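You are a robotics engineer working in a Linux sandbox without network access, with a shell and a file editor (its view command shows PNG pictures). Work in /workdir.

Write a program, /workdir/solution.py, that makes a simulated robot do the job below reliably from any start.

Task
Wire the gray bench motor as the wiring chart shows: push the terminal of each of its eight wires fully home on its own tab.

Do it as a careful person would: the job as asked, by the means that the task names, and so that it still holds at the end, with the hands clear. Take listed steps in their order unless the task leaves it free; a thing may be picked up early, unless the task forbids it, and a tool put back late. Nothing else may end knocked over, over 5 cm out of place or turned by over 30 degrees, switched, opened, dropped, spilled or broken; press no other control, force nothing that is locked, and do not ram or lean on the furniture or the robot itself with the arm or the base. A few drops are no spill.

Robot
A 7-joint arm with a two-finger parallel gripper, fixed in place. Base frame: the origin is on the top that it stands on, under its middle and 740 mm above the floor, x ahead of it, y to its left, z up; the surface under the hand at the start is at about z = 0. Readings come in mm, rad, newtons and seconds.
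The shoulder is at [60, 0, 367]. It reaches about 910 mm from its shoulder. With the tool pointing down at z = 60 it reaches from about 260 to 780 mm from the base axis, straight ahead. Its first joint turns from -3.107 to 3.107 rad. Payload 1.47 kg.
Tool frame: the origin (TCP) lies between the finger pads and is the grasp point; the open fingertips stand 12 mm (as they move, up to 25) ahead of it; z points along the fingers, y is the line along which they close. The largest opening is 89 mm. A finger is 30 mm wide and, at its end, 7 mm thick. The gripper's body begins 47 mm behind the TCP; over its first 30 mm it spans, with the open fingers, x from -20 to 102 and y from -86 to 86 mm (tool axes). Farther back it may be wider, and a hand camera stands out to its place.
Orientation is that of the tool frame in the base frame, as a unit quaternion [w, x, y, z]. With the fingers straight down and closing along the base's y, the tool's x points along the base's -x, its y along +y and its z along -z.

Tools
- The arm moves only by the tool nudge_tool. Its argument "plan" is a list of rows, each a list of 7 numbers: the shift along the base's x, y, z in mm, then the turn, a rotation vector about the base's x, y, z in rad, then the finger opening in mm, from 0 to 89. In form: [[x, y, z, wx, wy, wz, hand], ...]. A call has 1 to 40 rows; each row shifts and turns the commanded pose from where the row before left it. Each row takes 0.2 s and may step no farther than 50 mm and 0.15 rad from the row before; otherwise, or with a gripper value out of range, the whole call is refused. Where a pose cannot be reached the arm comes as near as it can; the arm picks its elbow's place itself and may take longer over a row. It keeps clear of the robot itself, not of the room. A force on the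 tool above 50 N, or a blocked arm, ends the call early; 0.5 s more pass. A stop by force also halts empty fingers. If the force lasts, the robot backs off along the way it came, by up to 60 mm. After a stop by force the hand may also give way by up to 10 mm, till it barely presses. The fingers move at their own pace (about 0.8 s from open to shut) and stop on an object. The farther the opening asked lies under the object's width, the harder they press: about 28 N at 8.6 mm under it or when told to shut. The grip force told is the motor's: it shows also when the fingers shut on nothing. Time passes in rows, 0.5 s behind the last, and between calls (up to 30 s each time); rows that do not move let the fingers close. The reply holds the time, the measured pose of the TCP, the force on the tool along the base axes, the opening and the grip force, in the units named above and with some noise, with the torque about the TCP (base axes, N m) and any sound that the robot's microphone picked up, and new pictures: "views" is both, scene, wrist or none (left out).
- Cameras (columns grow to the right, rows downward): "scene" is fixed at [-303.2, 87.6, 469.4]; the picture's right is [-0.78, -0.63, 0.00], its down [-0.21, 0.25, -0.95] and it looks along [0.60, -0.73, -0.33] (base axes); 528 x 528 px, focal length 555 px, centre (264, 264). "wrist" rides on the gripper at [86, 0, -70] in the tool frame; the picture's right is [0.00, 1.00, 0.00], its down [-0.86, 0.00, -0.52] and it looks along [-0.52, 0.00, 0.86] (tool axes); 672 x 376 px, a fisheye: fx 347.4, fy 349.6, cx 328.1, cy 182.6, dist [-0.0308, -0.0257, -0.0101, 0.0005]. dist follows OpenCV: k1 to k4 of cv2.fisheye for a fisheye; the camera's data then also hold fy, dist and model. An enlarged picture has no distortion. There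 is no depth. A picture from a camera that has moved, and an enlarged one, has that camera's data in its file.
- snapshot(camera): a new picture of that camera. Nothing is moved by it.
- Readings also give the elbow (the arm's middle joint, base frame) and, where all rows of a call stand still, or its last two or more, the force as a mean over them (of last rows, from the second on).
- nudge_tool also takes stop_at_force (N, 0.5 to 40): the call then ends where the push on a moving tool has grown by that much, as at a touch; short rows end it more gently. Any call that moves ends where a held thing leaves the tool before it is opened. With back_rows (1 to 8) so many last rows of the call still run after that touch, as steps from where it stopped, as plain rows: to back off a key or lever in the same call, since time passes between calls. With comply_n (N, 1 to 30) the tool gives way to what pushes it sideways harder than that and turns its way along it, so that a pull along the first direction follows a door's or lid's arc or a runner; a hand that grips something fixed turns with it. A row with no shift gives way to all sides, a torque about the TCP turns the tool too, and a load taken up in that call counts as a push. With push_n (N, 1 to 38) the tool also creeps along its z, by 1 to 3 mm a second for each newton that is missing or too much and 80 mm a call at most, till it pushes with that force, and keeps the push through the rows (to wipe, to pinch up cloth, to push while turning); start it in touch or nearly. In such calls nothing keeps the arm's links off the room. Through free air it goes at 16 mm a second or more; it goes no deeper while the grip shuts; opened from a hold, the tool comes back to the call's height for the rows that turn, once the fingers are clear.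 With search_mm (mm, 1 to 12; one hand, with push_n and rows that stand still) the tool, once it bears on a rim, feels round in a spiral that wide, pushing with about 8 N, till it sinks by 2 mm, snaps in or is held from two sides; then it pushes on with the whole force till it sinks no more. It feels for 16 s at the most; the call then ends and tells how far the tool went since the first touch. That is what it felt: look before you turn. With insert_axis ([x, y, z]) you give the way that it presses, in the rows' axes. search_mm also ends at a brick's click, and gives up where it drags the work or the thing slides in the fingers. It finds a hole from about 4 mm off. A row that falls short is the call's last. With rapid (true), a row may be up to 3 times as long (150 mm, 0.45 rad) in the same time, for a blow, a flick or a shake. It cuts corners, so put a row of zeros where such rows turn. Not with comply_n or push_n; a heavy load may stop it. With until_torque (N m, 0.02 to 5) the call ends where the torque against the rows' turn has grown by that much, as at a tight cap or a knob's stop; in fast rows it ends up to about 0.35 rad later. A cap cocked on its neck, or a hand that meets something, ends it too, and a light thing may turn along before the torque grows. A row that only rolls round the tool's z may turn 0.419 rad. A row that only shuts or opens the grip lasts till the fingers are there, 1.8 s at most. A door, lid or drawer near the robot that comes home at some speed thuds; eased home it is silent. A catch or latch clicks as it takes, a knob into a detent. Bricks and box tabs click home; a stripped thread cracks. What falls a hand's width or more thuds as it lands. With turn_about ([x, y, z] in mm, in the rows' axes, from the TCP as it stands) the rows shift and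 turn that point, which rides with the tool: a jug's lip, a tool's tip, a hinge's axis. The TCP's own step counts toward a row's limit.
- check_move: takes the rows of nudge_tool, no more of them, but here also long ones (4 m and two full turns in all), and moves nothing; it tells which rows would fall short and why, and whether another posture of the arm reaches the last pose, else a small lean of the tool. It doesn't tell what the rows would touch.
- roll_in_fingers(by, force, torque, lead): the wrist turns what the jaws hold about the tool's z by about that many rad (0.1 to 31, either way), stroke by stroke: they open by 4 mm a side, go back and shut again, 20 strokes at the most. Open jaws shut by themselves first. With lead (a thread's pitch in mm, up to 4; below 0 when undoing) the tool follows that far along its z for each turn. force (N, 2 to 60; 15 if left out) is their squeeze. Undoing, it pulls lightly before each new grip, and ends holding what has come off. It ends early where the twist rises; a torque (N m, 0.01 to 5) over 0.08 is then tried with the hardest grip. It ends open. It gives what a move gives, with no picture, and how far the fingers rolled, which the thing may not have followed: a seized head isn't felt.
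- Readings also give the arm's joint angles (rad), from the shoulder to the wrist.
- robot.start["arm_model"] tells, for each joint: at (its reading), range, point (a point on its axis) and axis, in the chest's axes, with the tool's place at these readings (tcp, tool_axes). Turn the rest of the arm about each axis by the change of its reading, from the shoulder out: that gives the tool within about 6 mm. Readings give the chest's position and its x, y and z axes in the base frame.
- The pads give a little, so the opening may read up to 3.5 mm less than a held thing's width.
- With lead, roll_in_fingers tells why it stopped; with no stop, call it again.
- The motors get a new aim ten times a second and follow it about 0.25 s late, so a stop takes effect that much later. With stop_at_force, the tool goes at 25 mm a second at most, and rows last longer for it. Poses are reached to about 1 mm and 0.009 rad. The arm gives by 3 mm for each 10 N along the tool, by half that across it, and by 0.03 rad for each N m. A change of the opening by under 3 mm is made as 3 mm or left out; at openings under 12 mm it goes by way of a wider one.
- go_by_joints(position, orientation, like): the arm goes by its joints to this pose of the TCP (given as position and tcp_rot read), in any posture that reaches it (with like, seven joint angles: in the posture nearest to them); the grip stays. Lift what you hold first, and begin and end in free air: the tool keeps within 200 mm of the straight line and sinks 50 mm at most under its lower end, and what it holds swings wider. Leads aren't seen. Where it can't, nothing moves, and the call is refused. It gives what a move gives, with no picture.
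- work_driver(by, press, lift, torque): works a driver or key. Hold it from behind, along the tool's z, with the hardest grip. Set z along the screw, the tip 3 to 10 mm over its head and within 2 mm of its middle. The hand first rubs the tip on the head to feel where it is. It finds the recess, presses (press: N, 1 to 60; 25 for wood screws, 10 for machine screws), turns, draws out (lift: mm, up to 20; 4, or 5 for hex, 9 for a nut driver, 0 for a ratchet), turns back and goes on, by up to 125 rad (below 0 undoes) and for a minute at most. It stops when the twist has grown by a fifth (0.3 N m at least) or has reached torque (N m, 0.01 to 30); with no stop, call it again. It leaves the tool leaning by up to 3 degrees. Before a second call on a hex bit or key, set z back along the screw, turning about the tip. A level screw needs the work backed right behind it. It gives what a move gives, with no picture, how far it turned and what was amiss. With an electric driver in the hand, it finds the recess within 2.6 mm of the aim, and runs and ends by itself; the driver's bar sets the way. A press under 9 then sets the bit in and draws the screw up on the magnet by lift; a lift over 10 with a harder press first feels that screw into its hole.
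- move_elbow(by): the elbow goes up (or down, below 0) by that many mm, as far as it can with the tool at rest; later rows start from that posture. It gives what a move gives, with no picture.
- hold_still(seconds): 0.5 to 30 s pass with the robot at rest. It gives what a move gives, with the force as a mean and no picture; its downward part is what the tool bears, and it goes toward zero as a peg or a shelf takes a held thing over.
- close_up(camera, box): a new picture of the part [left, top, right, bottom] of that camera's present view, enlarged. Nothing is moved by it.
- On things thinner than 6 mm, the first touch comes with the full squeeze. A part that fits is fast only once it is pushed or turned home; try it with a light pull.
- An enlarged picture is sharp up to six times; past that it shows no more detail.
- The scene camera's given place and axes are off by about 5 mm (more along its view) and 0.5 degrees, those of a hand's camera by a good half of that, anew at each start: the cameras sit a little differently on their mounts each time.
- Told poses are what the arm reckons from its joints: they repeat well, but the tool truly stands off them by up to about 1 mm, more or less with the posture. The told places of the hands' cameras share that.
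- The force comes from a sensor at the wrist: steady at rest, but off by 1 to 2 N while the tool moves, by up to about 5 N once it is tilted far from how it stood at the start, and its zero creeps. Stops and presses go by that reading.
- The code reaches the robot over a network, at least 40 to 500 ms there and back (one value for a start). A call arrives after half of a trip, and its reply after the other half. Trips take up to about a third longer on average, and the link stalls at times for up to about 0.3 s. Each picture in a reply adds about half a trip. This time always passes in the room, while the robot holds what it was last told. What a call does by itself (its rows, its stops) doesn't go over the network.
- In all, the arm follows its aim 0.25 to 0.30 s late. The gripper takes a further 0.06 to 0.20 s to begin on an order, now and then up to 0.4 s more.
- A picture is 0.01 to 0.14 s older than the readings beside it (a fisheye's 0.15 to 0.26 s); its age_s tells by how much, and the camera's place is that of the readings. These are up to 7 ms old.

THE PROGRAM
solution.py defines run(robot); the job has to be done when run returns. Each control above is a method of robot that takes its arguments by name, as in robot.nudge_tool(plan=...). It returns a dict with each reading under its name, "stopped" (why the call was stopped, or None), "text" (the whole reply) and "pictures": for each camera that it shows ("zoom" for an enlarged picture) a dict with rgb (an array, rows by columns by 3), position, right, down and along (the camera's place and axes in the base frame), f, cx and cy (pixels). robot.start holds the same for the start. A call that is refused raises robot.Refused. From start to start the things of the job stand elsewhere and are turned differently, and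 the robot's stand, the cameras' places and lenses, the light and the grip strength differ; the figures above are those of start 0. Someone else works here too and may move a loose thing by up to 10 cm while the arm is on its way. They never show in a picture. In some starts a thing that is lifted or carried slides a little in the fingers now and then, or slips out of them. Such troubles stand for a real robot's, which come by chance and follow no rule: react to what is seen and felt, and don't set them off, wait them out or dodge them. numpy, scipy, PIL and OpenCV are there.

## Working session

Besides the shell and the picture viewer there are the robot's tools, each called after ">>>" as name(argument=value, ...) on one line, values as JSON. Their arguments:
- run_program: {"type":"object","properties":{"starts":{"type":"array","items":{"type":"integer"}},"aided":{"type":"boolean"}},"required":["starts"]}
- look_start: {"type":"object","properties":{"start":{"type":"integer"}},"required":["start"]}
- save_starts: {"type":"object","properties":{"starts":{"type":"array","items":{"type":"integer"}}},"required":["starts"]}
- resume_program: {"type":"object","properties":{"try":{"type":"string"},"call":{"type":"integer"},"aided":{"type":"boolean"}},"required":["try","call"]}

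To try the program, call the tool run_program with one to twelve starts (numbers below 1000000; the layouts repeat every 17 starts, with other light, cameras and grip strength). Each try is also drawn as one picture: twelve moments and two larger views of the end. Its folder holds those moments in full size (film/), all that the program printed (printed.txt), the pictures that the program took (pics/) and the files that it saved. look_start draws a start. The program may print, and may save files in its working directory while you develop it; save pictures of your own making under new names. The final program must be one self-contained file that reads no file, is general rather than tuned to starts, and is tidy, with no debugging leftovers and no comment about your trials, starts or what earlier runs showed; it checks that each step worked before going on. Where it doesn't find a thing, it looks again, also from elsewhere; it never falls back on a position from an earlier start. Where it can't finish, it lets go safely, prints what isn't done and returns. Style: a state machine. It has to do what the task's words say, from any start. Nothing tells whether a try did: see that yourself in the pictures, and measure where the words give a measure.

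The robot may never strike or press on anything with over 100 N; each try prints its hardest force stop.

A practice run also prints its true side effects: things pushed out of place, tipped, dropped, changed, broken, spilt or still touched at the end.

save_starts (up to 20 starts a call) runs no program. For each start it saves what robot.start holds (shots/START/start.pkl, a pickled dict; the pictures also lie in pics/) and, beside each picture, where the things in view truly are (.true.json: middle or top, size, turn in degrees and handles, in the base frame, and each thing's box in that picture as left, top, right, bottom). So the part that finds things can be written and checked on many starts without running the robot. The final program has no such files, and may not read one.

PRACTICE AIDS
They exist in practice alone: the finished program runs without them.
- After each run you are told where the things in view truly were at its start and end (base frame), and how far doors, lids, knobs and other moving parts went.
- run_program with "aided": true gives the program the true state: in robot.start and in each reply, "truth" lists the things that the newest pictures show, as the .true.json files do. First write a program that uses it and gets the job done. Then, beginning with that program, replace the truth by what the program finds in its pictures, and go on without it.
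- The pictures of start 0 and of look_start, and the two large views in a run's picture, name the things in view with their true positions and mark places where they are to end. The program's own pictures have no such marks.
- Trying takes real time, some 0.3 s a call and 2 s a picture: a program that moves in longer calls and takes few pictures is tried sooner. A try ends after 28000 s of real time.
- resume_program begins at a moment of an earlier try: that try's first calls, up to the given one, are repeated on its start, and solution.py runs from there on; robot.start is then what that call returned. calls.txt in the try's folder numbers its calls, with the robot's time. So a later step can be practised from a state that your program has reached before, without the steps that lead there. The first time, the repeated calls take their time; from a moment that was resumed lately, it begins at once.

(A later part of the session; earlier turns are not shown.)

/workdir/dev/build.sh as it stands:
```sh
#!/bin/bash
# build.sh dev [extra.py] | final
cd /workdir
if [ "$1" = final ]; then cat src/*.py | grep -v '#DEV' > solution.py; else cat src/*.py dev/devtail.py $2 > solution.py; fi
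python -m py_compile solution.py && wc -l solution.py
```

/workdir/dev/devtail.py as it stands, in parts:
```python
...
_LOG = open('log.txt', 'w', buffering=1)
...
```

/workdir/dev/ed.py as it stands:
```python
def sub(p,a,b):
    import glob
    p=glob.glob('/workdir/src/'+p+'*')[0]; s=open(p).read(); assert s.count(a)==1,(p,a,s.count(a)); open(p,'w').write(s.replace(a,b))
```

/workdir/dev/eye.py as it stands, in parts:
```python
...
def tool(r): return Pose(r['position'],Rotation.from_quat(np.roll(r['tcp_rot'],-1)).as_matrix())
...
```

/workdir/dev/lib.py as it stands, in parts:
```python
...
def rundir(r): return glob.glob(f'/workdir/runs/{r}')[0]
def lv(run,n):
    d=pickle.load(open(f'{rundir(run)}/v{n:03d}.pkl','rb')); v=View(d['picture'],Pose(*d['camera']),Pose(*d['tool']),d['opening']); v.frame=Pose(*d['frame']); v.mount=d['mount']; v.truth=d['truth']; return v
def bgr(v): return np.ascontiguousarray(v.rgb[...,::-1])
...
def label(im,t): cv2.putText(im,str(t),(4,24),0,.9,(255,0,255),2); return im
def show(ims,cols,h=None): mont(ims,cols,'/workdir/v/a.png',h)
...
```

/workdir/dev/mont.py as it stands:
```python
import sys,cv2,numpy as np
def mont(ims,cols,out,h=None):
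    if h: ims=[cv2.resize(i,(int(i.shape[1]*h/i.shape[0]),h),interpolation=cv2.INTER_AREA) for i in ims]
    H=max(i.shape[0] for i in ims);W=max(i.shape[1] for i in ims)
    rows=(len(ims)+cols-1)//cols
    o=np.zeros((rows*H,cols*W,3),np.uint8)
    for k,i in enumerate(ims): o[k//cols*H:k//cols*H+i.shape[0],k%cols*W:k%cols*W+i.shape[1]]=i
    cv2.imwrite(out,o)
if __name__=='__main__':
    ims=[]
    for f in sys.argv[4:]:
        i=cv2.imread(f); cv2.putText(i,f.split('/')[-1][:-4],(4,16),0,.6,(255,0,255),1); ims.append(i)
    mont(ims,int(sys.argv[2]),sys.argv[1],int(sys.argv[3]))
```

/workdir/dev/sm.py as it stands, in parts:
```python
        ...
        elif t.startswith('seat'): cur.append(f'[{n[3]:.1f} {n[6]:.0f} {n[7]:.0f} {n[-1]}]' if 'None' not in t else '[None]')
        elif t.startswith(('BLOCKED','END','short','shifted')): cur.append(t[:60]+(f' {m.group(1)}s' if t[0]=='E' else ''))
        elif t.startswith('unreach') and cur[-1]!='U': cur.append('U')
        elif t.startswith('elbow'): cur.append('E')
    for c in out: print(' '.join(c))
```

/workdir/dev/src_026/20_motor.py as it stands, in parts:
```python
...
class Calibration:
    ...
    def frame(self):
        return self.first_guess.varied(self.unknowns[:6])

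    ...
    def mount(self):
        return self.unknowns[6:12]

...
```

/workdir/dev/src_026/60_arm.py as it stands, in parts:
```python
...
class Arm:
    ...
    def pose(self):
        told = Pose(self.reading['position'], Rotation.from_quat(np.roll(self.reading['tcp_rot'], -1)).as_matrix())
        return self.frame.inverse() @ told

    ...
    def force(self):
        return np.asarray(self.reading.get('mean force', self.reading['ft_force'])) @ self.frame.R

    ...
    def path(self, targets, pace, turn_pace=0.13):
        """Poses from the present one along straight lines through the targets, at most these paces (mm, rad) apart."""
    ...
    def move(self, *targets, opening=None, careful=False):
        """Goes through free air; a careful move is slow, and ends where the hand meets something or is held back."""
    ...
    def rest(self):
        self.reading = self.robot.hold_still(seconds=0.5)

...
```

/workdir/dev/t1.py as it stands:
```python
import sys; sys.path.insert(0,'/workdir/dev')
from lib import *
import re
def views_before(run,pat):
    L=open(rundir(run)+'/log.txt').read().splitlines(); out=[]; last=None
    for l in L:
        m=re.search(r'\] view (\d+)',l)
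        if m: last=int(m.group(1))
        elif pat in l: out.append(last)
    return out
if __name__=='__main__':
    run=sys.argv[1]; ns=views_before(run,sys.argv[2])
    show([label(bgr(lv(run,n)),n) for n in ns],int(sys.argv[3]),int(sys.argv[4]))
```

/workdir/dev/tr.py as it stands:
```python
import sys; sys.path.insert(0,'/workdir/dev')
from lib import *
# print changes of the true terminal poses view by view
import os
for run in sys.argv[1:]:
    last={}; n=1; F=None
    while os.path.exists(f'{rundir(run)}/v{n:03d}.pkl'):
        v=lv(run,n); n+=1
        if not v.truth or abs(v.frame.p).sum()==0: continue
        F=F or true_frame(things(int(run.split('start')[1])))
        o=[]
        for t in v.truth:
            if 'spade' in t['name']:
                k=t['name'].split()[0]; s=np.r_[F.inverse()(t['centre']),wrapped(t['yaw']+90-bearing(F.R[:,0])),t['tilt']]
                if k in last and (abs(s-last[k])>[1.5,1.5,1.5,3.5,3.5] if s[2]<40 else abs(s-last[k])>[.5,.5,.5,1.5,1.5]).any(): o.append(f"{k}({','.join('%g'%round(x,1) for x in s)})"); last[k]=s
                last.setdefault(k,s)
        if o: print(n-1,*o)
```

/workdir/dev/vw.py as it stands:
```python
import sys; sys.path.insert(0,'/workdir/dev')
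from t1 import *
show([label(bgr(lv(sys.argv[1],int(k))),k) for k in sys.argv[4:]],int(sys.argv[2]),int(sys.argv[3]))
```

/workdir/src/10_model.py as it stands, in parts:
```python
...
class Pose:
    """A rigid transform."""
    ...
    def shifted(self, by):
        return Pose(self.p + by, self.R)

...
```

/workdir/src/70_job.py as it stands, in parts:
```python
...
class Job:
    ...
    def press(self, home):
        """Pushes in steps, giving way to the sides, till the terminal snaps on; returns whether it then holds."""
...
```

```bash
cd /workdir; sed -i "s/cur.append(t\[:60\]+/cur.append(re.sub(r'stopped in row (\\\\d+).*',r'F\\\\1',t).replace('BLOCKED INJECTED drop at','DROP')[:50]+/; s/elif t.startswith('unreach') and cur\[-1\]!='U': cur.append('U')//; s/elif t.startswith('elbow'): cur.append('E')//" dev/sm.py; python dev/sm.py '030_start54' '030_start64' | cut -c1-170 | sed 's/ lean[-0-9.,]*//'; python dev/tr.py 030_start64 | grep black | tail -22 | tr '\n' ';'
```

```text
# 030_start54
c1 v1 find_motor None
c60 v15 t6 move s1 w17 x-4 rest-154,-30
c92 v19 t2 plug s32 w17 x-12 DROP [ -57. -101. 106.] w0.0
c129 v24 t2 move ends68 w35 x10 rest-52,-72
c159 v28 t2 plug s28 w17 x-11 NOSNAP4.2,-0.2,-0.9 hold0.93 x-6.25 p2 r0 rest-106,-42
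c216 v35 t2 look0.62/0.82 plug s48 w17 x-11 NOSNAP3.0,-0.3,-0.4 hold0.9 x-7.75 p4 r0 rest-106,-18
c271 v42 t2 look0.59/0.81 plug s76 w14 x-12 hold0.86 x0.25 p-4 r0 NOSNAP4.5,-0.4,-2.2 hold0.87 x-8.01 p8 r0 rest-100,-6
c327 v49 t2 plug s71 w14 x-12 snap-0.2,-0.2,0.7
c376 v55 t3 plug s22 w19 x-12 sweep-12,-6 snap0.1,-0.2,-0.2
c429 v62 t1 plug s1 w17 x-12 DROP [-59. 16. 101.] w0.0
c466 v67 t1 plug s134 w17 x-12 snap0.8,-0.6,-0.5
c512 v73 t0 plug s0 w17 x-12 snap0.1,-0.1,-0.5
c545 v76 inspect 0 [0.1 -0 2 0.94] [-0.4 0 1 0.86] [0.2 0 2 0.95] [0.2 0 0 0.96]
c571 v82 t5 plug s26 w19 x8 hold0.67 x-0.75 p-0 r0 snap-0.9,-0.3,-0.7
c618 v88 t4 plug s1 w17 x8 DROP [-83. 71. 147.] w0.0
c653 v93 t4 plug s111 w17 x-8 snap0.6,-0.6,-0.2
c698 v99 t6 plug s0 w17 x-8 snap-0.3,-0.4,-0.3
c744 v105 t7 plug s0 w17 x8 DROP [-43. -35. 129.] w0.0
c782 v110 t7 move WIRE112 w17 x75 rest-112,48 BLOCKED F24
c813 v114 t7 move WIRE135 w17 x20 rest-148,6 BLOCKED F21
c843 v118 t7 move WIRE269 w17 x32 rest-106,54 BLOCKED F22
c873 v122 t7 look0.4/0.66 move None
c902 v126 t7 look0.05/0.61 move s261 w17 x-4 down-0.83 rest-136,42 BLOCKED F27
c936 v130 t7 look0.36/0.72 move s326 w17 x-4 down1.4 short [-74.14 -27.7 93.31] [-71.04 -29.7 95.7 ]
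c967 v134 t7 move s333 w17 x-4 down5.84
c995 v138 t7 look0.56/0.74 move s386 w17 x-4 down2.51 rest-118,48
c1028 v142 t7 plug s31 w17 x-7 down1.37
c1057 v146 t7 look0.54/0.61 plug s115 w17 x-8 down1.91
c1087 v150 t7 look0.54/0.57 plug s198 w17 x-8 down2.42 hold0.95 x-0.01 p6 r0 snap1.9,-0.2,-0.5
c1120 v153 inspect 7 [0.1 -0 1 0.84] [-0.4 0 2 0.8] [-0.7 2 -2 0.81] [-0.0 -0 0 0.79] [-0.4 1 0 0.79] [0.0 0 1 0.87] [0.1 1 3 0.81] [-0.5 0 -2 0.87] END cpu 445.707269056
# 030_start64
c1 v1 find_motor None
c74 v18 t6 move s1 w17 x-4 down-0.89 rest-154,-36
c106 v22 t2 plug s34 w14 x-12 down-0.98 DROP [-72. -19. 106.] w0.0
c141 v27 t2 plug s101 w17 x-12 down-1.19 snap-0.5,-0.4,0.3
c187 v33 t3 plug s1 w17 x-12 snap-0.1,-0.4,0.0
c232 v39 t1 plug s1 w17 x-12 snap0.6,-0.5,-0.4
c278 v45 t0 plug s0 w17 x-12 snap0.5,-0.4,-0.5
c311 v48 inspect 0 [0.2 -0 2 0.98] [-0.3 0 4 0.94] [-0.2 -0 2 0.92] [0.3 -0 0 0.95]
c337 v54 t5 plug s32 w17 x8 down-0.95 hold0.65 x0.5 p-0 r0 DROP [-70. 40. 150.] w0.0
c371 v59 t5 look0.0/0.95 plug s98 w17 x8 snap-0.1,-0.2,-0.0
c413 v65 t4 plug s1 w17 x8 DROP [-42. 57. 118.] w0.0
c449 v70 t4 move WIRE35 w17 x-30
c473 v74 t4 move WIRE128 w17 x20
c498 v78 t4 move WIRE215 w17 x30
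c523 v82 t6 plug s0 w17 x-8 DROP [-154. -42. 134.] w0.0
c559 v87 t6 plug s91 w17 x-8 snap0.3,-0.4,0.1
c604 v93 t7 plug s0 w17 x8 snap-0.5,-0.5,-0.3
c650 v99 t4 move WIRE311 w17 x35 down-0.85 rest-52,138 BLOCKED F24
c680 v103 t4 move WIRE422 w17 x-22
c705 v107 t4 move WIRE479 w17 x-23 rest-76,144 BLOCKED F22
c735 v111 t4 move WIRE630 w17 x-46
c757 v115 t4 move WIRE709 w17 x-53
c779 v119 t4 move WIRE752 w17 x-17 rest-64,144 BLOCKED F21
c809 v123 t4 move WIRE842 w17 x-19 down-0.84 rest-70,144 BLOCKED F21
c839 v127 t4 move WIRE938 w17 x-20 rest-52,150 BLOCKED F21 BLOCKED no way was found to take a terminal END cpu 223.121504497 1706s
66 black(-123.5,75.5,34,-95,90);67 black(-37.5,50.5,15,-10,48);75 black(-40.5,47.5,16,-8,48);95 black(-33.5,50.5,22,-6,65) green(-36.5,-35.5,98,-1,91);96 black(-31.5,52.5,20,-2,62) green(-13.5,-34.5,98,0,91);100 black(-32.5,46.5,21,-12,64);104 black(-31.5,50.5,23,-10,69);108 black(-36.5,46.5,29,-20,79);120 black(-31.5,54.5,27,-16,77);124 black(-30.5,58.5,30,-15,85);128 black(-30.5,54.5,27,-16,79);
```

```bash
cd /workdir; awk '/ c782\] == approach_wire/{f=1} f' runs/030_start54/log.txt | grep -v "==\|view" | cut -c1-120 | head -12;  awk '/ c650\] == approach_wire/{f=1} f' runs/030_start64/log.txt | grep -v "==\|view" | cut -c1-120 | head -12; python - <<'EOF'
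import sys; sys.path.insert(0,'/workdir/dev')
from t1 import *
show([label(bgr(lv(r,k)),k) for r,k in [('030_start64',k) for k in (67,68,69,70,74,78,99,103)]+[('030_start54',k) for k in (109,110,114,118)]],4,320)
EOF
```

```text
[1266s c782] replan 7 False ('wire', 112, 17.0, [74.8, -30.9, 18.2], [0.0, 0.0])
   c783 n21 w17 [-111.1  -24.3  185.8] yaw149.0 tilt0.3 F [ 0.3 -0.2 -0.5] 17.3 0.0 j0.4,-0.3,1.0,-0.5  
   c784 n26 w17 [-110.8  -21.8   64.2] yaw148.9 tilt-0.1 F [ 0.5 -0.6 -0.5] 17.3 0.0 j0.4,-0.4,0.7,-0.5  
[1294s c786] devlook ('TRUE', array([ 65.78, -27.1 ,  46.25]), 52)
   c788 n7 w17 [-110.8  -23.4   50.5] yaw149.3 tilt-0.1 F [ 0.3 -0.3 -0.4] 17.3 0.0 j0.3,-0.4,0.7,-0.5  
[1298s c788] down [ 0.19 -0.36 -0.7 ]
   c789 n1 w0 [-110.9  -23.5   50.5] yaw149.3 tilt-0.3 F [ 0.3 -0.3 -0.6] 1.9 24.0 j0.3,-0.4,0.7,-0.5  
[1299s c789] rest [-112.    48.     3.3] -38
   c791 n40 w0 [-111.   -10.9  146. ] yaw146.9 tilt-0.1 F [ 3.4 -1.3 -3.4] 1.9 24.1 j0.4,-0.3,0.9,-0.5  stopped in row 2
[1305s c791] BLOCKED stopped in row 24: the force on the tool changed by as much as was asked; the commanded pose now li
   c792 n4 w0 [-112.7  -23.3  146.8] yaw149.0 tilt-0.1 F [ 0.8 -0.1 -0.5] 1.9 23.7 j0.4,-0.3,0.9,-0.5  
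   c793 n32 w0 [-108.5  -23.8   51.1] yaw149.1 tilt0.1 F [ 0.4 -0.4 -0.2] 1.9 23.4 j0.3,-0.4,0.7,-0.5  
[1218s c650] replan 4 False ('wire', 311, 17.0, [35.2, 14.5, 22.6], [0.0, 0.0])
   c651 n29 w17 [-84.6 124.6 186.5] yaw-154.5 tilt-0.2 F [ 0.1 -0.5 -0.7] 16.7 0.0 j0.1,0.0,0.6,-1.6  
   c652 n30 w17 [-84.3 121.9  38.3] yaw-154.6 tilt-0.2 F [ 0.1 -0.5 -0.8] 16.7 0.1 j0.0,-0.1,0.1,-1.5  
[1239s c654] devlook ('TRUE', array([18.61, 86.71, 18.58]), 62)
   c656 n4 w17 [-84.9 122.6  27.2] yaw-154.5 tilt0.3 F [ 0.2 -0.5 -0.8] 16.7 0.1 j0.0,-0.1,0.1,-1.5  
   c657 n11 w17 [-84.9 122.7  24.8] yaw-154.5 tilt0.3 F [ 0.1 -0.2 -0.7] 16.3 0.0 j0.0,-0.1,0.1,-1.5  stopped in row 8: 
   c658 n1 w17 [-84.9 122.6  24.8] yaw-154.5 tilt0.3 F [-0.1 -0.2 -0.7] 16.3 0.1 j0.0,-0.1,0.1,-1.5  
[1246s c658] down [ 0.08 -0.4  -0.85]
   c659 n1 w0 [-84.5 122.4  24.9] yaw-154.5 tilt-0.2 F [ 0.2 -0.6 -0.8] 2.1 28.8 j0.0,-0.1,0.1,-1.5  
[1248s c659] rest [-52.  138.    3.3] 1
   c661 n40 w0 [-83.5 121.9 131.5] yaw-154.5 tilt-0.2 F [ 1.4 -1.2 -2.7] 2.1 28.0 j0.1,-0.0,0.4,-1.6  stopped in row 24:
[1254s c661] BLOCKED stopped in row 24: the force on the tool changed by as much as was asked; the commanded pose now li
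```

View /workdir/v/a.png

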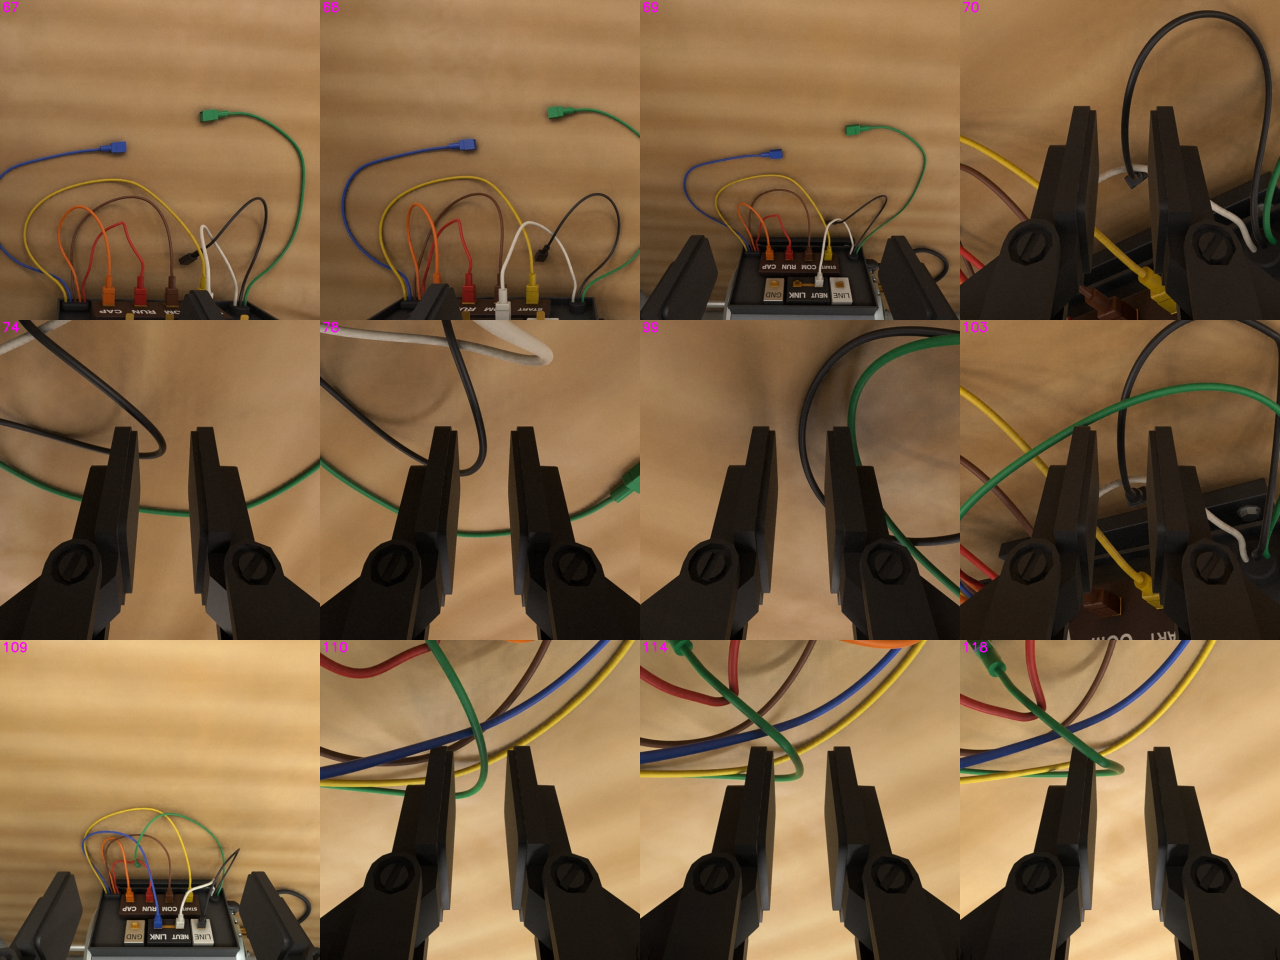

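```bash
cd /workdir; for s in 54 56 64 65; do awk '/== approach_wire/{f=1} f&&/ n1 w0 /{print; f=0}' runs/030_start$s/log.txt | sed 's/.* w0 \(\[[^]]*\]\).*\] \([0-9.-]* [0-9.]*\) j.*/\2/' | tr '\n' ';'; echo; done; awk '/ c159\] == approach/{f=1} f&&/== lift/{g=1} g; /c216\]/{exit}' runs/030_start54/log.txt | grep -v "==" | sed 's/ j[-0-9.,]* //' | cut -c1-130 | head -26; python dev/tr.py 030_start54 | grep red | head -14 | tr '\n' ';'; python dev/vw.py 030_start54 4 320 28 30 31 37 38 44 45 51
```

```text
1.9 24.0;1.7 24.0;1.7 23.7;
2.0 26.8;1.6 27.3;1.6 27.1;0.4 26.8;1.6 27.3;
1.5 27.8;1.5 27.5;1.1 27.8;2.1 28.8;1.1 28.1;2.1 28.2;2.1 28.0;2.1 27.9;2.1 28.0;
1.4 25.9;1.4 25.9;2.0 26.4;2.0 26.3;
[227s c170] sidestep [0. 0. 0.]
   c171 n8 w0 [-55.8 -87.9  57. ] yaw79.6 tilt-0.1 F [-0.  -0.2 -0.5] 10.8 23.9 
[230s c173] view 29
[230s c173] agreement 0.91 [ 0.75  0.   -0.03] [-2.  0.]
[230s c173] hold [-11.36   0.    21.98] [-12.11   0.    21.94] 10.8 ('TRUE', array([-12.41,   0.28,  21.66]), 93)
   c174 n35 w0 [-47.3 -15.9  76.5] yaw0.0 tilt2.7 F [-0.3 -0.3  0.1] 10.8 23.6 
[242s c176] view 30
[242s c176] agreement 0.94 [-0.25  0.    0.  ] [-0.  0.]
[242s c176] hold [-12.11   0.    21.94] [-11.86   0.    21.96] 10.8 ('TRUE', array([-11.58,  -0.49,  22.17]), 96)
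   c177 n2 w0 [-40.5 -15.6  76.3] yaw0.0 tilt2.7 F [-0.3 -0.4 -0.3] 10.8 23.6 
   c179 n8 w0 [-32.7 -15.3  76.1] yaw-0.3 tilt2.1 F [-7.8  1.6  2. ] 10.8 23.4 
   c180 n3 w0 [-31.9 -15.3  76.1] yaw-0.2 tilt2.3 F [-10.7   2.2   1.8] 10.8 23.6 
   c181 n3 w0 [-31.6 -15.3  76.1] yaw-0.1 tilt2.1 F [-13.6   0.4   0.7] 10.8 23.8 
   c182 n3 w0 [-30.9 -15.3  76.1] yaw-0.3 tilt2.1 F [-17.5   1.5   2.1] 10.8 23.9 
   c183 n3 w0 [-28.  -15.5  75.5] yaw-0.1 tilt2.3 F [-18.1   2.2   1.5] 10.8 23.7 
   c184 n3 w0 [-26.9 -15.5  75.1] yaw0.0 tilt2.5 F [-20.6   1.7   1.4] 10.8 23.7 
   c185 n3 w0 [-25.  -15.2  75.4] yaw-0.1 tilt2.2 F [-20.7   0.6  -0. ] 10.8 24.5 
   c186 n3 w0 [-24.9 -15.1  75.3] yaw-0.2 tilt2.5 F [-25.    1.8   1.1] 10.8 23.8 
   c187 n3 w0 [-22.  -15.1  75.6] yaw-0.2 tilt3.1 F [-26.7   2.8   1.6] 10.3 23.7 
   c188 n3 w0 [-22.  -15.2  75.5] yaw-0.2 tilt3.2 F [-32.2   5.2   2. ] 10.3 24.5 
   c189 n7 w0 [-22.1 -15.2  75.6] yaw-0.2 tilt2.9 F [-3.1  1.7  0.1] 10.3 24.5 
   c190 n1 w0 [-22.1 -15.2  75.6] yaw-0.1 tilt2.8 F [ 2.5 -1.2  0.1] 10.3 23.8 
[263s c190] pushed False [ 4.19 -0.16 -0.9 ] pull 5.6 0.0 [ 2.5  -1.21  0.1 ]
   c191 n1 w0 [-22.1 -15.2  75.6] yaw-0.2 tilt2.8 F [-2.2  0.7  1.7] 10.3 23.6 
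   c192 n7 w0 [-45.6 -14.5  75.8] yaw0.2 tilt2.3 F [ 0.5  0.3 -0.4] 10.8 24.0 
[267s c194] view 31
20 red(-57.5,-88.5,34,93,91);21 red(-65.5,-86.5,3,95,90);25 red(-50.5,-77.5,4,79,94);29 red(-51.5,-76.5,35,79,93);30 red(-34.5,-16.5,55,0,96);31 red(-41.5,-15.5,55,0,96);32 red(-102.5,-45.5,5,81,95);36 red(-102.5,-45.5,35,84,96);37 red(-34.5,-15.5,55,1,98);38 red(-40.5,-15.5,55,0,103);39 red(-97.5,-27.5,5,75,95);43 red(-98.5,-30.5,34,76,95);44 red(-34.5,-16.5,56,0,91);45 red(-42.5,-15.5,56,0,100);
```

View /workdir/v/a.png

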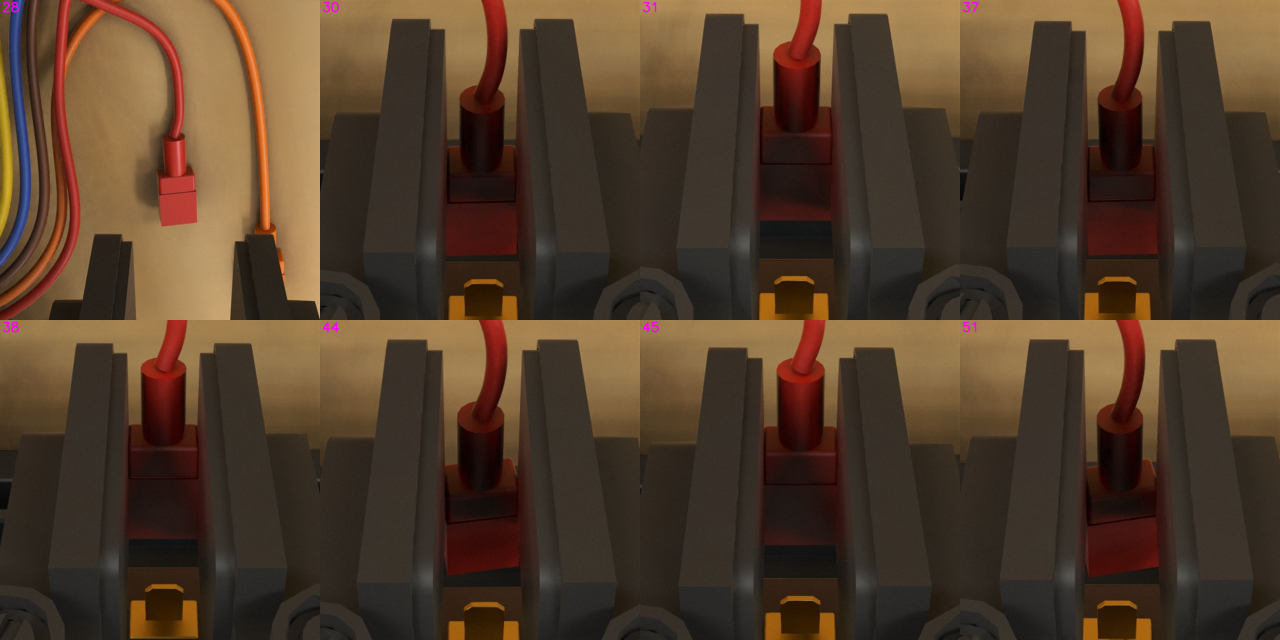

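```bash
cd /workdir; cat > dev/pp.py <<'EOF'
import sys,re,glob,numpy as np
R=[]
for f in sorted(sum((glob.glob(f'/workdir/runs/{r}/log.txt') for r in sys.argv[1:]),[])):
    rows=[]; tilt=None; st=None
    for l in open(f):
        m=re.search(r'== (\w+) (\d)',l)
        if m: st,tab=m.group(1),int(m.group(2)); rows=[]
        m=re.search(r"hold .*\]\), (\d+)\)",l)
        if m: tilt=int(m.group(1))-90; rows=[]
        m=re.match(r'\s+c(\d+) n(\d+) w0 \[(.*?)\] yaw\S+ tilt(\S+) F \[(.*?)\]',l)
        if m: rows.append((int(m.group(1)),np.array(m.group(3).split(),float),np.array(m.group(5).split(),float),'snap' in l))
        m=re.search(r'pushed (\w+) \[(.*?)\]',l)
        if m and st=='push':
            rows=rows[1:-2]; end=rows[-1][1][0]; home=end-float(m.group(2).split()[0])
            R.append((f.split('/')[-2].replace('_start','_'),rows[0][0],tab,m.group(1)=='True',tilt,[(round(home-r[1][0],1),round(-r[2][0]),round(r[2][2]))+(('S',) if r[3] else ()) for r in rows],end-home)); rows=[]
ok=[r for r in R if r[3]]
print(len(R),len(ok))
for lo,hi in ((-90,-6),(-6,-4),(-4,-2),(-2,3),(3,5),(5,7),(7,90)):
    S=[r for r in R if r[4] is not None and lo<=r[4]<hi]; print('pitch',lo,hi-1,len(S),'failed',sum(not r[3] for r in S),'slid',sum(r[3] and r[6]>1.8 for r in S))
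for F in (8,10,12,14):
    sh=[next((p[0] for p in r[5] if p[1]>=F),0) for r in ok]; print('short at',F,np.percentile(sh,[5,25,50,75,90,97]).round(1))
fmt=lambda r: print(*r[:5],' '.join('/'.join(map(str,p)) for p in r[5][:9]))
for r in ok[::28]: fmt(r)
print('BAD')
for r in R:
    if not r[3] or r[6]>2.2: fmt(r)
EOF
python dev/pp.py '026*' '027*' '028*' '030*'
```

```text
257 245
pitch -90 -7 0 failed 0 slid 0
pitch -6 -5 0 failed 0 slid 0
pitch -4 -3 0 failed 0 slid 0
pitch -2 2 196 failed 6 slid 10
pitch 3 4 43 failed 0 slid 2
pitch 5 6 11 failed 2 slid 2
pitch 7 89 7 failed 4 slid 0
short at 8 [4.5 5.7 6.1 6.4 6.8 7.1]
short at 10 [4.  4.6 5.1 5.9 6.6 7. ]
short at 12 [3.1 3.9 4.3 4.8 5.4 6. ]
short at 14 [-0.8  1.6  3.9  4.3  4.9  5.6]
026_25 110 2 True 2 6.6/7/2 5.7/10/3 5.2/13/1 4.6/15/0 -0.4/15/1/S -0.6/17/2
026_34 311 5 True 2 6.9/10/3 6.3/13/2 1.9/12/0/S 1.8/16/0
026_43 171 2 True 3 5.3/7/3 4.6/9/1 3.3/11/1 2.7/15/3 -1.4/14/1/S -1.6/17/0
026_49 383 5 True 0 6.9/11/5 5.8/12/4 4.8/15/2 1.1/14/0/S 1.0/20/3
027_55 967 6 True 0 5.2/8/2 4.2/10/2 3.1/14/2 -0.8/13/0/S -0.9/17/3
027_64 335 3 True 0 5.8/9/3 4.6/11/0 3.8/14/1 -0.8/13/0/S -0.9/17/2
028_55 200 2 True 8 5.9/8/2 4.7/11/4 4.1/14/2 -0.1/13/0/S -0.2/16/1
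028_63 592 4 True -1 5.7/11/6 4.5/12/1 3.6/15/3 -0.2/15/1/S -0.4/19/0
030_56 417 0 True 2 5.8/10/5 4.6/11/2 4.1/15/2 -0.2/14/0/S -0.4/18/2
BAD
026_36 244 3 False 13 6.9/10/5 6.6/12/1 6.5/15/2 6.6/19/1 6.2/23/2 2.1/21/1 -2.2/21/0 -3.5/25/3 -3.5/29/1
026_45 140 2 False 2 6.2/8/3 5.7/12/2 5.4/16/2 5.4/20/3 4.9/24/2 4.6/27/2 4.1/31/3
026_45 293 0 False 2 5.9/9/2 5.4/12/1 5.2/17/2 5.1/22/2 4.7/26/4 4.2/31/3
026_45 395 5 True 0 5.4/8/3 3.8/10/0 3.3/15/1 1.5/18/2 -3.3/14/-2/S -5.4/17/2
026_49 164 2 False 5 4.2/8/2 4.2/12/1 4.2/16/2 3.9/20/4 3.7/23/2 3.3/27/2 2.9/30/2 2.8/33/2
027_55 141 2 False 12 7.7/9/3 7.5/11/1 6.9/15/1 6.5/17/0 4.8/20/2 0.6/20/2 -1.9/20/2 -2.4/29/2 -2.8/36/-8
027_55 158 2 False 18 -0.4/0/1 -0.8/4/0 -1.5/7/0 -4.0/7/-3 -4.2/12/-1 -4.2/18/3 -4.3/21/2 -4.3/25/2 -4.5/29/2
027_55 454 1 True -1 5.3/7/3 4.3/9/1 2.7/13/2 -1.4/11/0/S -1.6/15/2 -3.7/18/2
027_55 514 5 False 0 6.5/9/3 5.4/12/2 4.6/18/4 2.8/18/0 -2.0/17/0 -4.6/18/0 -5.5/23/2 -5.6/28/5 -5.5/31/2
027_55 809 5 False 1 7.1/11/3 7.0/15/3 6.2/18/2 3.2/18/1 -0.3/19/1 -3.3/19/-1 -5.6/22/3 -5.5/26/2 -5.5/31/1
027_55 826 5 False -2 2.9/0/0 -0.5/0/0 -3.0/3/-1 -3.2/8/2
028_51 176 2 True 5 4.5/6/3 3.8/9/0 2.5/12/1 1.6/16/2 -2.8/13/0/S -2.8/18/1
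028_51 273 1 True 3 4.8/8/2 3.6/11/1 3.1/13/-1 -1.6/12/2/S -1.6/16/1 -3.4/18/2
028_51 622 7 True 0 6.8/8/3 5.6/10/1 4.9/14/1 4.2/16/0 0.3/16/0/S -2.7/17/0
028_54 282 1 True 1 6.3/8/3 5.8/10/1 4.4/14/2 -0.5/11/-1/S -0.5/16/1 -2.6/18/2
028_56 455 5 True 6 6.6/11/3 6.2/14/2 5.6/19/3 5.3/21/2 2.5/22/0 2.3/27/3 -0.4/28/1 -3.8/29/2/S
028_58 487 5 True -2 6.2/8/2 4.3/14/6 4.1/16/3 3.5/19/2 0.6/20/2 -4.1/17/0/S
030_54 179 2 False 6 6.5/8/2 5.7/11/2 5.4/14/1 4.7/18/2 1.8/18/2 0.7/21/1 -1.2/21/0 -1.3/25/1 -4.2/27/2
030_54 236 2 False 8 6.5/9/2 6.0/12/3 5.7/15/1 5.3/18/0 4.1/21/1 1.4/20/-1 1.2/26/4 -3.0/25/0 -3.0/30/3
030_54 291 2 False 1 6.1/8/2 5.9/10/1 5.6/14/1 5.0/17/1 2.3/17/1 0.2/19/1 -2.9/19/0 -2.9/23/1 -4.5/28/3
```

```bash
cd /workdir; cat > dev/mkpush.py <<'EOF'
# builds a dev solution that repeats a push from a resumed call; the case is picked by the robot's time
import sys,re; sys.path.insert(0,'/workdir/dev')
from lib import *
C=[]
for run,c in [('030_start54',176),('030_start54',233),('030_start54',288),('026_start49',161),('026_start36',241),('026_start45',137),('028_start56',452)]:
    L=open(rundir(run)+'/log.txt').read().splitlines()
    i=next(i for i,l in enumerate(L) if f' c{c}] view' in l); v=lv(run,int(L[i].split()[-1]))
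    j=next(j for j in range(i,len(L)) if 'pushed' in L[j])
    end=np.array(re.search(r'\[(.*?)\]',L[j-1]).group(1).split(),float); d=np.array(re.search(r'pushed \w+ \[(.*?)\]',L[j]).group(1).split(),float)
    C.append(dict(t=int(L[i][1:].split('s')[0]),p=v.frame.p.tolist(),R=v.frame.R.tolist(),mount=v.mount.tolist(),hp=(end-d).tolist(),hR=v.tool.R.tolist(),at=(v.frame@v.tool).p.tolist()))
print('CASES=',C)
print('''
def DEVMAIN(j):
    a=j.arm; c=min(CASES,key=lambda c:abs(c['t']-a.reading['time_s'])+np.linalg.norm(a.pose.p-c['at']))
    a.frame=Pose(c['p'],c['R']); a.mount=np.array(c['mount']); a.opening=0.0
    home=Pose(c['hp'],c['hR']).shifted([0,0,%s])
    a.move(home.shifted([-14,0,0]),careful=True); a.rest()
    ok=j.press(home)
    _LOG.flush(); print(ok); print(''.join(l[:88].split(' w0 ')[-1]+'\\n' for l in open('log.txt').read().splitlines()[1:-4]))
'''%sys.argv[1])
EOF
python - <<'EOF'
import sys; sys.path.insert(0,'/workdir/dev')
from ed import sub
sub('70',"np.array([3.5, 0.3 * force[1], 0.3 * force[2]])","np.array([3.5, 0.3 * force[1], 0.3 * force[2] + 0.7])")
EOF
python dev/mkpush.py 0 > /tmp/push.py; dev/build.sh dev /tmp/push.py
```

```text
1733 solution.py
```

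>>> resume_program(try="030_start54", call=176)

```text
start 54: the program ran to its end; ended at 256 s after 12 calls; force stops 0; side effects: wm end red is still touched; picture: runs/031_start54/film.png
truly, at the start (base frame, mm): white motor wire middle [322.0, -443.0, 12.0]; white spade terminal middle [299.0, -493.0, 3.0], turned 179.0 degrees; black motor wire middle [298.0, -415.0, 9.0]; black spade terminal middle [243.0, -461.0, 3.0], turned -173.0 degrees; green motor wire middle [272.0, -396.0, 8.0]; green spade terminal middle [189.0, -453.0, 3.0], turned -173.0 degrees; red motor wire middle [329.0, -663.0, 16.0]; red spade terminal middle [302.0, -644.0, 3.0], turned 4.0 degrees; orange motor wire middle [312.0, -655.0, 10.0]; orange spade terminal middle [288.0, -595.0, 3.0], turned -8.0 degrees; brown motor wire middle [300.0, -694.0, 8.0]; brown spade terminal middle [247.0, -652.0, 3.0], turned 5.0 degrees; blue motor wire middle [279.0, -681.0, 8.0]; blue spade terminal middle [229.0, -589.0, 3.0], turned -3.0 degrees; yellow motor wire middle [255.0, -709.0, 6.0]; yellow spade terminal middle [152.0, -624.0, 3.0], turned 3.0 degrees
truly, at the end (base frame, mm): white motor wire middle [322.0, -443.0, 12.0]; white spade terminal middle [299.0, -493.0, 3.0], turned 179.0 degrees; black motor wire middle [298.0, -415.0, 9.0]; black spade terminal middle [243.0, -461.0, 3.0], turned -173.0 degrees; green motor wire middle [272.0, -396.0, 8.0]; green spade terminal middle [189.0, -453.0, 3.0], turned -173.0 degrees; red motor wire middle [315.0, -598.0, 46.0]; red spade terminal middle [346.0, -571.0, 56.0], turned -90.0 degrees; orange motor wire middle [312.0, -655.0, 10.0]; orange spade terminal middle [288.0, -595.0, 3.0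], turned -8.0 degrees; brown motor wire middle [300.0, -694.0, 8.0]; brown spade terminal middle [247.0, -652.0, 3.0], turned 5.0 degrees; blue motor wire middle [273.0, -678.0, 8.0]; blue spade terminal middle [206.0, -586.0, 3.0], turned 3.0 degrees; yellow motor wire middle [255.0, -709.0, 6.0]; yellow spade terminal middle [152.0, -624.0, 3.0], turned 3.0 degrees
True
[-32.6 -15.4  76.2] yaw-0.1 tilt2.0 F [-8.2  3.5  2. ] 10.8 23.9 j-0.3,0.4,0
[-32.  -15.1  75.9] yaw-0.2 tilt2.5 F [-10.4   1.7  -0. ] 10.8 24.1 j-0.3,0.
[-31.8 -15.   76.1] yaw-0.5 tilt2.2 F [-13.   0.  -1.] 10.8 24.2 j-0.3,0.4,0
[-31.5 -15.5  75.8] yaw0.3 tilt2.7 F [-16.1   1.7  -0. ] 10.8 24.3 j-0.3,0.4
[-30.6 -15.7  76.1] yaw-0.2 tilt2.3 F [-19.4   2.1   0.1] 10.8 23.9 j-0.3,0.
[-24.7 -15.1  76.6] yaw-0.1 tilt2.8 F [-16.6  -0.5  -1.1] 10.3 23.7 j-0.3,0.
```

```bash
cd /workdir; python dev/mkpush.py 0.7 > /tmp/push.py; dev/build.sh dev /tmp/push.py
```

```text
1733 solution.py
```

>>> resume_program(try="030_start54", call=233)

```text
start 54: the program ran to its end; ended at 353 s after 14 calls; force stops 0; side effects: wm end red is still touched; picture: runs/032_start54/film.png
truly, at the start (base frame, mm): white motor wire middle [322.0, -443.0, 12.0]; white spade terminal middle [299.0, -493.0, 3.0], turned 179.0 degrees; black motor wire middle [298.0, -415.0, 9.0]; black spade terminal middle [243.0, -461.0, 3.0], turned -173.0 degrees; green motor wire middle [272.0, -396.0, 8.0]; green spade terminal middle [189.0, -453.0, 3.0], turned -173.0 degrees; red motor wire middle [329.0, -663.0, 16.0]; red spade terminal middle [302.0, -644.0, 3.0], turned 4.0 degrees; orange motor wire middle [312.0, -655.0, 10.0]; orange spade terminal middle [288.0, -595.0, 3.0], turned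 -8.0 degrees; brown motor wire middle [300.0, -694.0, 8.0]; brown spade terminal middle [247.0, -652.0, 3.0], turned 5.0 degrees; blue motor wire middle [279.0, -681.0, 8.0]; blue spade terminal middle [229.0, -589.0, 3.0], turned -3.0 degrees; yellow motor wire middle [255.0, -709.0, 6.0]; yellow spade terminal middle [152.0, -624.0, 3.0], turned 3.0 degrees
truly, at the end (base frame, mm): white motor wire middle [322.0, -443.0, 12.0]; white spade terminal middle [299.0, -493.0, 3.0], turned 179.0 degrees; black motor wire middle [298.0, -415.0, 9.0]; black spade terminal middle [243.0, -461.0, 3.0], turned -173.0 degrees; green motor wire middle [272.0, -396.0, 8.0]; green spade terminal middle [189.0, -453.0, 3.0], turned -173.0 degrees; red motor wire middle [314.0, -600.0, 42.0]; red spade terminal middle [344.0, -571.0, 55.0], turned -90.0 degrees; orange motor wire middle [312.0, -655.0, 10.0]; orange spade terminal middle [288.0, -595.0, 3.0], turned -8.0 degrees; brown motor wire middle [300.0, -694.0, 8.0]; brown spade terminal middle [247.0, -652.0, 3.0], turned 5.0 degrees; blue motor wire middle [273.0, -678.0, 8.0]; blue spade terminal middle [206.0, -586.0, 3.0], turned 3.0 degrees; yellow motor wire middle [255.0, -709.0, 6.0]; yellow spade terminal middle [152.0, -624.0, 3.0], turned 3.0 degrees
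True
[-31.8 -15.5  74.5] yaw-0.2 tilt2.1 F [-6.1  0.9  2.1] 10.8 23.8 j-0.1,0.1,0
[-31.3 -15.5  74.4] yaw-0.1 tilt2.4 F [-10.    0.8   1.6] 10.8 24.1 j-0.1,0.
[-30.3 -15.7  74.6] yaw0.2 tilt2.1 F [-12.3   0.3  -0.4] 10.8 24.2 j-0.1,0.1
[-30.1 -15.6  74.5] yaw-0.1 tilt2.2 F [-16.6   2.    1.2] 10.8 23.6 j-0.1,0.
[-29.2 -15.7  74.5] yaw0.0 tilt2.1 F [-19.4   1.9   0.6] 10.8 23.8 j-0.1,0.1
[-26.5 -15.7  74.8] yaw0.2 tilt2.5 F [-19.8   0.9  -1.2] 10.8 24.0 j-0.1,0.1
[-26.  -15.2  75.2] yaw-0.1 tilt2.3 F [-23.6   2.9   0.1] 10.8 24.2 j-0.1,0
[-21.9 -15.3  75.4] yaw-0.2 tilt3.7 F [-22.8   1.4  -2.2] 10.3 23.8 j-0.1,0
```

>>> resume_program(try="030_start54", call=288)

```text
start 54: the program ran to its end; ended at 443 s after 12 calls; force stops 0; side effects: wm end red is still touched; picture: runs/033_start54/film.png
truly, at the start (base frame, mm): white motor wire middle [322.0, -443.0, 12.0]; white spade terminal middle [299.0, -493.0, 3.0], turned 179.0 degrees; black motor wire middle [298.0, -415.0, 9.0]; black spade terminal middle [243.0, -461.0, 3.0], turned -173.0 degrees; green motor wire middle [272.0, -396.0, 8.0]; green spade terminal middle [189.0, -453.0, 3.0], turned -173.0 degrees; red motor wire middle [329.0, -663.0, 16.0]; red spade terminal middle [302.0, -644.0, 3.0], turned 4.0 degrees; orange motor wire middle [312.0, -655.0, 10.0]; orange spade terminal middle [288.0, -595.0, 3.0], turned -8.0 degrees; brown motor wire middle [300.0, -694.0, 8.0]; brown spade terminal middle [247.0, -652.0, 3.0], turned 5.0 degrees; blue motor wire middle [279.0, -681.0, 8.0]; blue spade terminal middle [229.0, -589.0, 3.0], turned -3.0 degrees; yellow motor wire middle [255.0, -709.0, 6.0]; yellow spade terminal middle [152.0, -624.0, 3.0], turned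 3.0 degrees
truly, at the end (base frame, mm): white motor wire middle [322.0, -443.0, 12.0]; white spade terminal middle [299.0, -493.0, 3.0], turned 179.0 degrees; black motor wire middle [298.0, -415.0, 9.0]; black spade terminal middle [243.0, -461.0, 3.0], turned -173.0 degrees; green motor wire middle [272.0, -396.0, 8.0]; green spade terminal middle [189.0, -453.0, 3.0], turned -173.0 degrees; red motor wire middle [315.0, -600.0, 46.0]; red spade terminal middle [346.0, -571.0, 56.0], turned -90.0 degrees; orange motor wire middle [312.0, -655.0, 10.0]; orange spade terminal middle [288.0, -595.0, 3.0], turned -8.0 degrees; brown motor wire middle [300.0, -694.0, 8.0]; brown spade terminal middle [247.0, -652.0, 3.0], turned 5.0 degrees; blue motor wire middle [273.0, -678.0, 8.0]; blue spade terminal middle [206.0, -586.0, 3.0], turned 3.0 degrees; yellow motor wire middle [255.0, -709.0, 6.0]; yellow spade terminal middle [152.0, -624.0, 3.0], turned 3.0 degrees
True
[-31.6 -15.1  78.4] yaw-0.2 tilt0.6 F [-7.3  1.4  0.7] 10.8 23.9 j-0.2,0.2,0
[-31.2 -15.3  78.3] yaw-0.1 tilt0.8 F [-9.3  0.9 -0.6] 10.8 23.6 j-0.2,0.2,0
[-30.7 -15.5  78.3] yaw0.0 tilt1.0 F [-13.    1.5  -0. ] 10.8 23.7 j-0.2,0.2
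[-29.1 -15.3  78.4] yaw-0.2 tilt0.8 F [-14.7   1.1  -0.9] 10.8 23.6 j-0.2,0.
[-25.1 -15.6  78.6] yaw-0.1 tilt1.3 F [-15.2   0.7  -0.1] 10.8 23.8 j-0.2,0.
[-24.2 -15.6  78.9] yaw-0.1 tilt1.2 F [-17.5   2.3   0.9] 10.8 23.8 j-0.2,0.
```

>>> resume_program(try="026_start45", call=137)

```text
start 45: the program ran to its end; ended at 208 s after 11 calls; force stops 0; side effects: wm end red is still touched; picture: runs/034_start45/film.png
truly, at the start (base frame, mm): white motor wire middle [405.0, 221.0, 12.0]; white spade terminal middle [462.0, 218.0, 3.0], turned -83.0 degrees; black motor wire middle [365.0, 204.0, 9.0]; black spade terminal middle [415.0, 166.0, 3.0], turned -91.0 degrees; green motor wire middle [364.0, 176.0, 8.0]; green spade terminal middle [449.0, 102.0, 3.0], turned -93.0 degrees; red motor wire middle [613.0, 236.0, 18.0]; red spade terminal middle [590.0, 218.0, 3.0], turned 83.0 degrees; orange motor wire middle [616.0, 215.0, 10.0]; orange spade terminal middle [567.0, 186.0, 3.0], turned 89.0 degrees; brown motor wire middle [640.0, 197.0, 8.0]; brown spade terminal middle [594.0, 150.0, 3.0], turned 85.0 degrees; blue motor wire middle [636.0, 181.0, 7.0]; blue spade terminal middle [548.0, 116.0, 3.0], turned 96.0 degrees; yellow motor wire middle [642.0, 154.0, 6.0]; yellow spade terminal middle [539.0, 59.0, 3.0], turned 82.0 degrees
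truly, at the end (base frame, mm): white motor wire middle [389.0, 227.0, 13.0]; white spade terminal middle [432.0, 188.0, 4.0], turned -119.0 degrees; black motor wire middle [365.0, 207.0, 10.0]; black spade terminal middle [415.0, 166.0, 3.0], turned -92.0 degrees; green motor wire middle [364.0, 178.0, 8.0]; green spade terminal middle [449.0, 102.0, 3.0], turned -93.0 degrees; red motor wire middle [550.0, 214.0, 49.0]; red spade terminal middle [521.0, 245.0, 56.0], turned 0.0 degrees; orange motor wire middle [615.0, 216.0, 10.0]; orange spade terminal middle [567.0, 186.0, 3.0], turned 89.0 degrees; brown motor wire middle [639.0, 196.0, 8.0]; brown spade terminal middle [591.0, 150.0, 3.0], turned 82.0 degrees; blue motor wire middle [634.0, 176.0, 7.0]; blue spade terminal middle [548.0, 99.0, 3.0], turned 101.0 degrees; yellow motor wire middle [642.0, 154.0, 6.0]; yellow spade terminal middle [539.0, 59.0, 3.0], turned 82.0 degrees
True
[-32.4 -12.   78.3] yaw-0.4 tilt1.3 F [-9.4  2.4  3.2] 10.8 27.7 j-0.1,0.1,0
[-31.  -11.6  78.3] yaw-0.7 tilt1.6 F [-11.2  -0.6  -1.8] 10.8 27.6 j-0.1,0.
[-30.3 -11.9  78. ] yaw-0.2 tilt1.8 F [-14.8   1.6   0.2] 10.8 27.9 j-0.1,0.
[-25.8 -11.8  78.4] yaw-0.1 tilt1.8 F [-12.4  -0.7  -2.9] 10.8 27.5 j-0.1,0.
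[-25.7 -11.8  78.5] yaw-0.3 tilt1.6 F [-18.1   1.4   1.1] 10.8 28.2 j-0.1,0.
```

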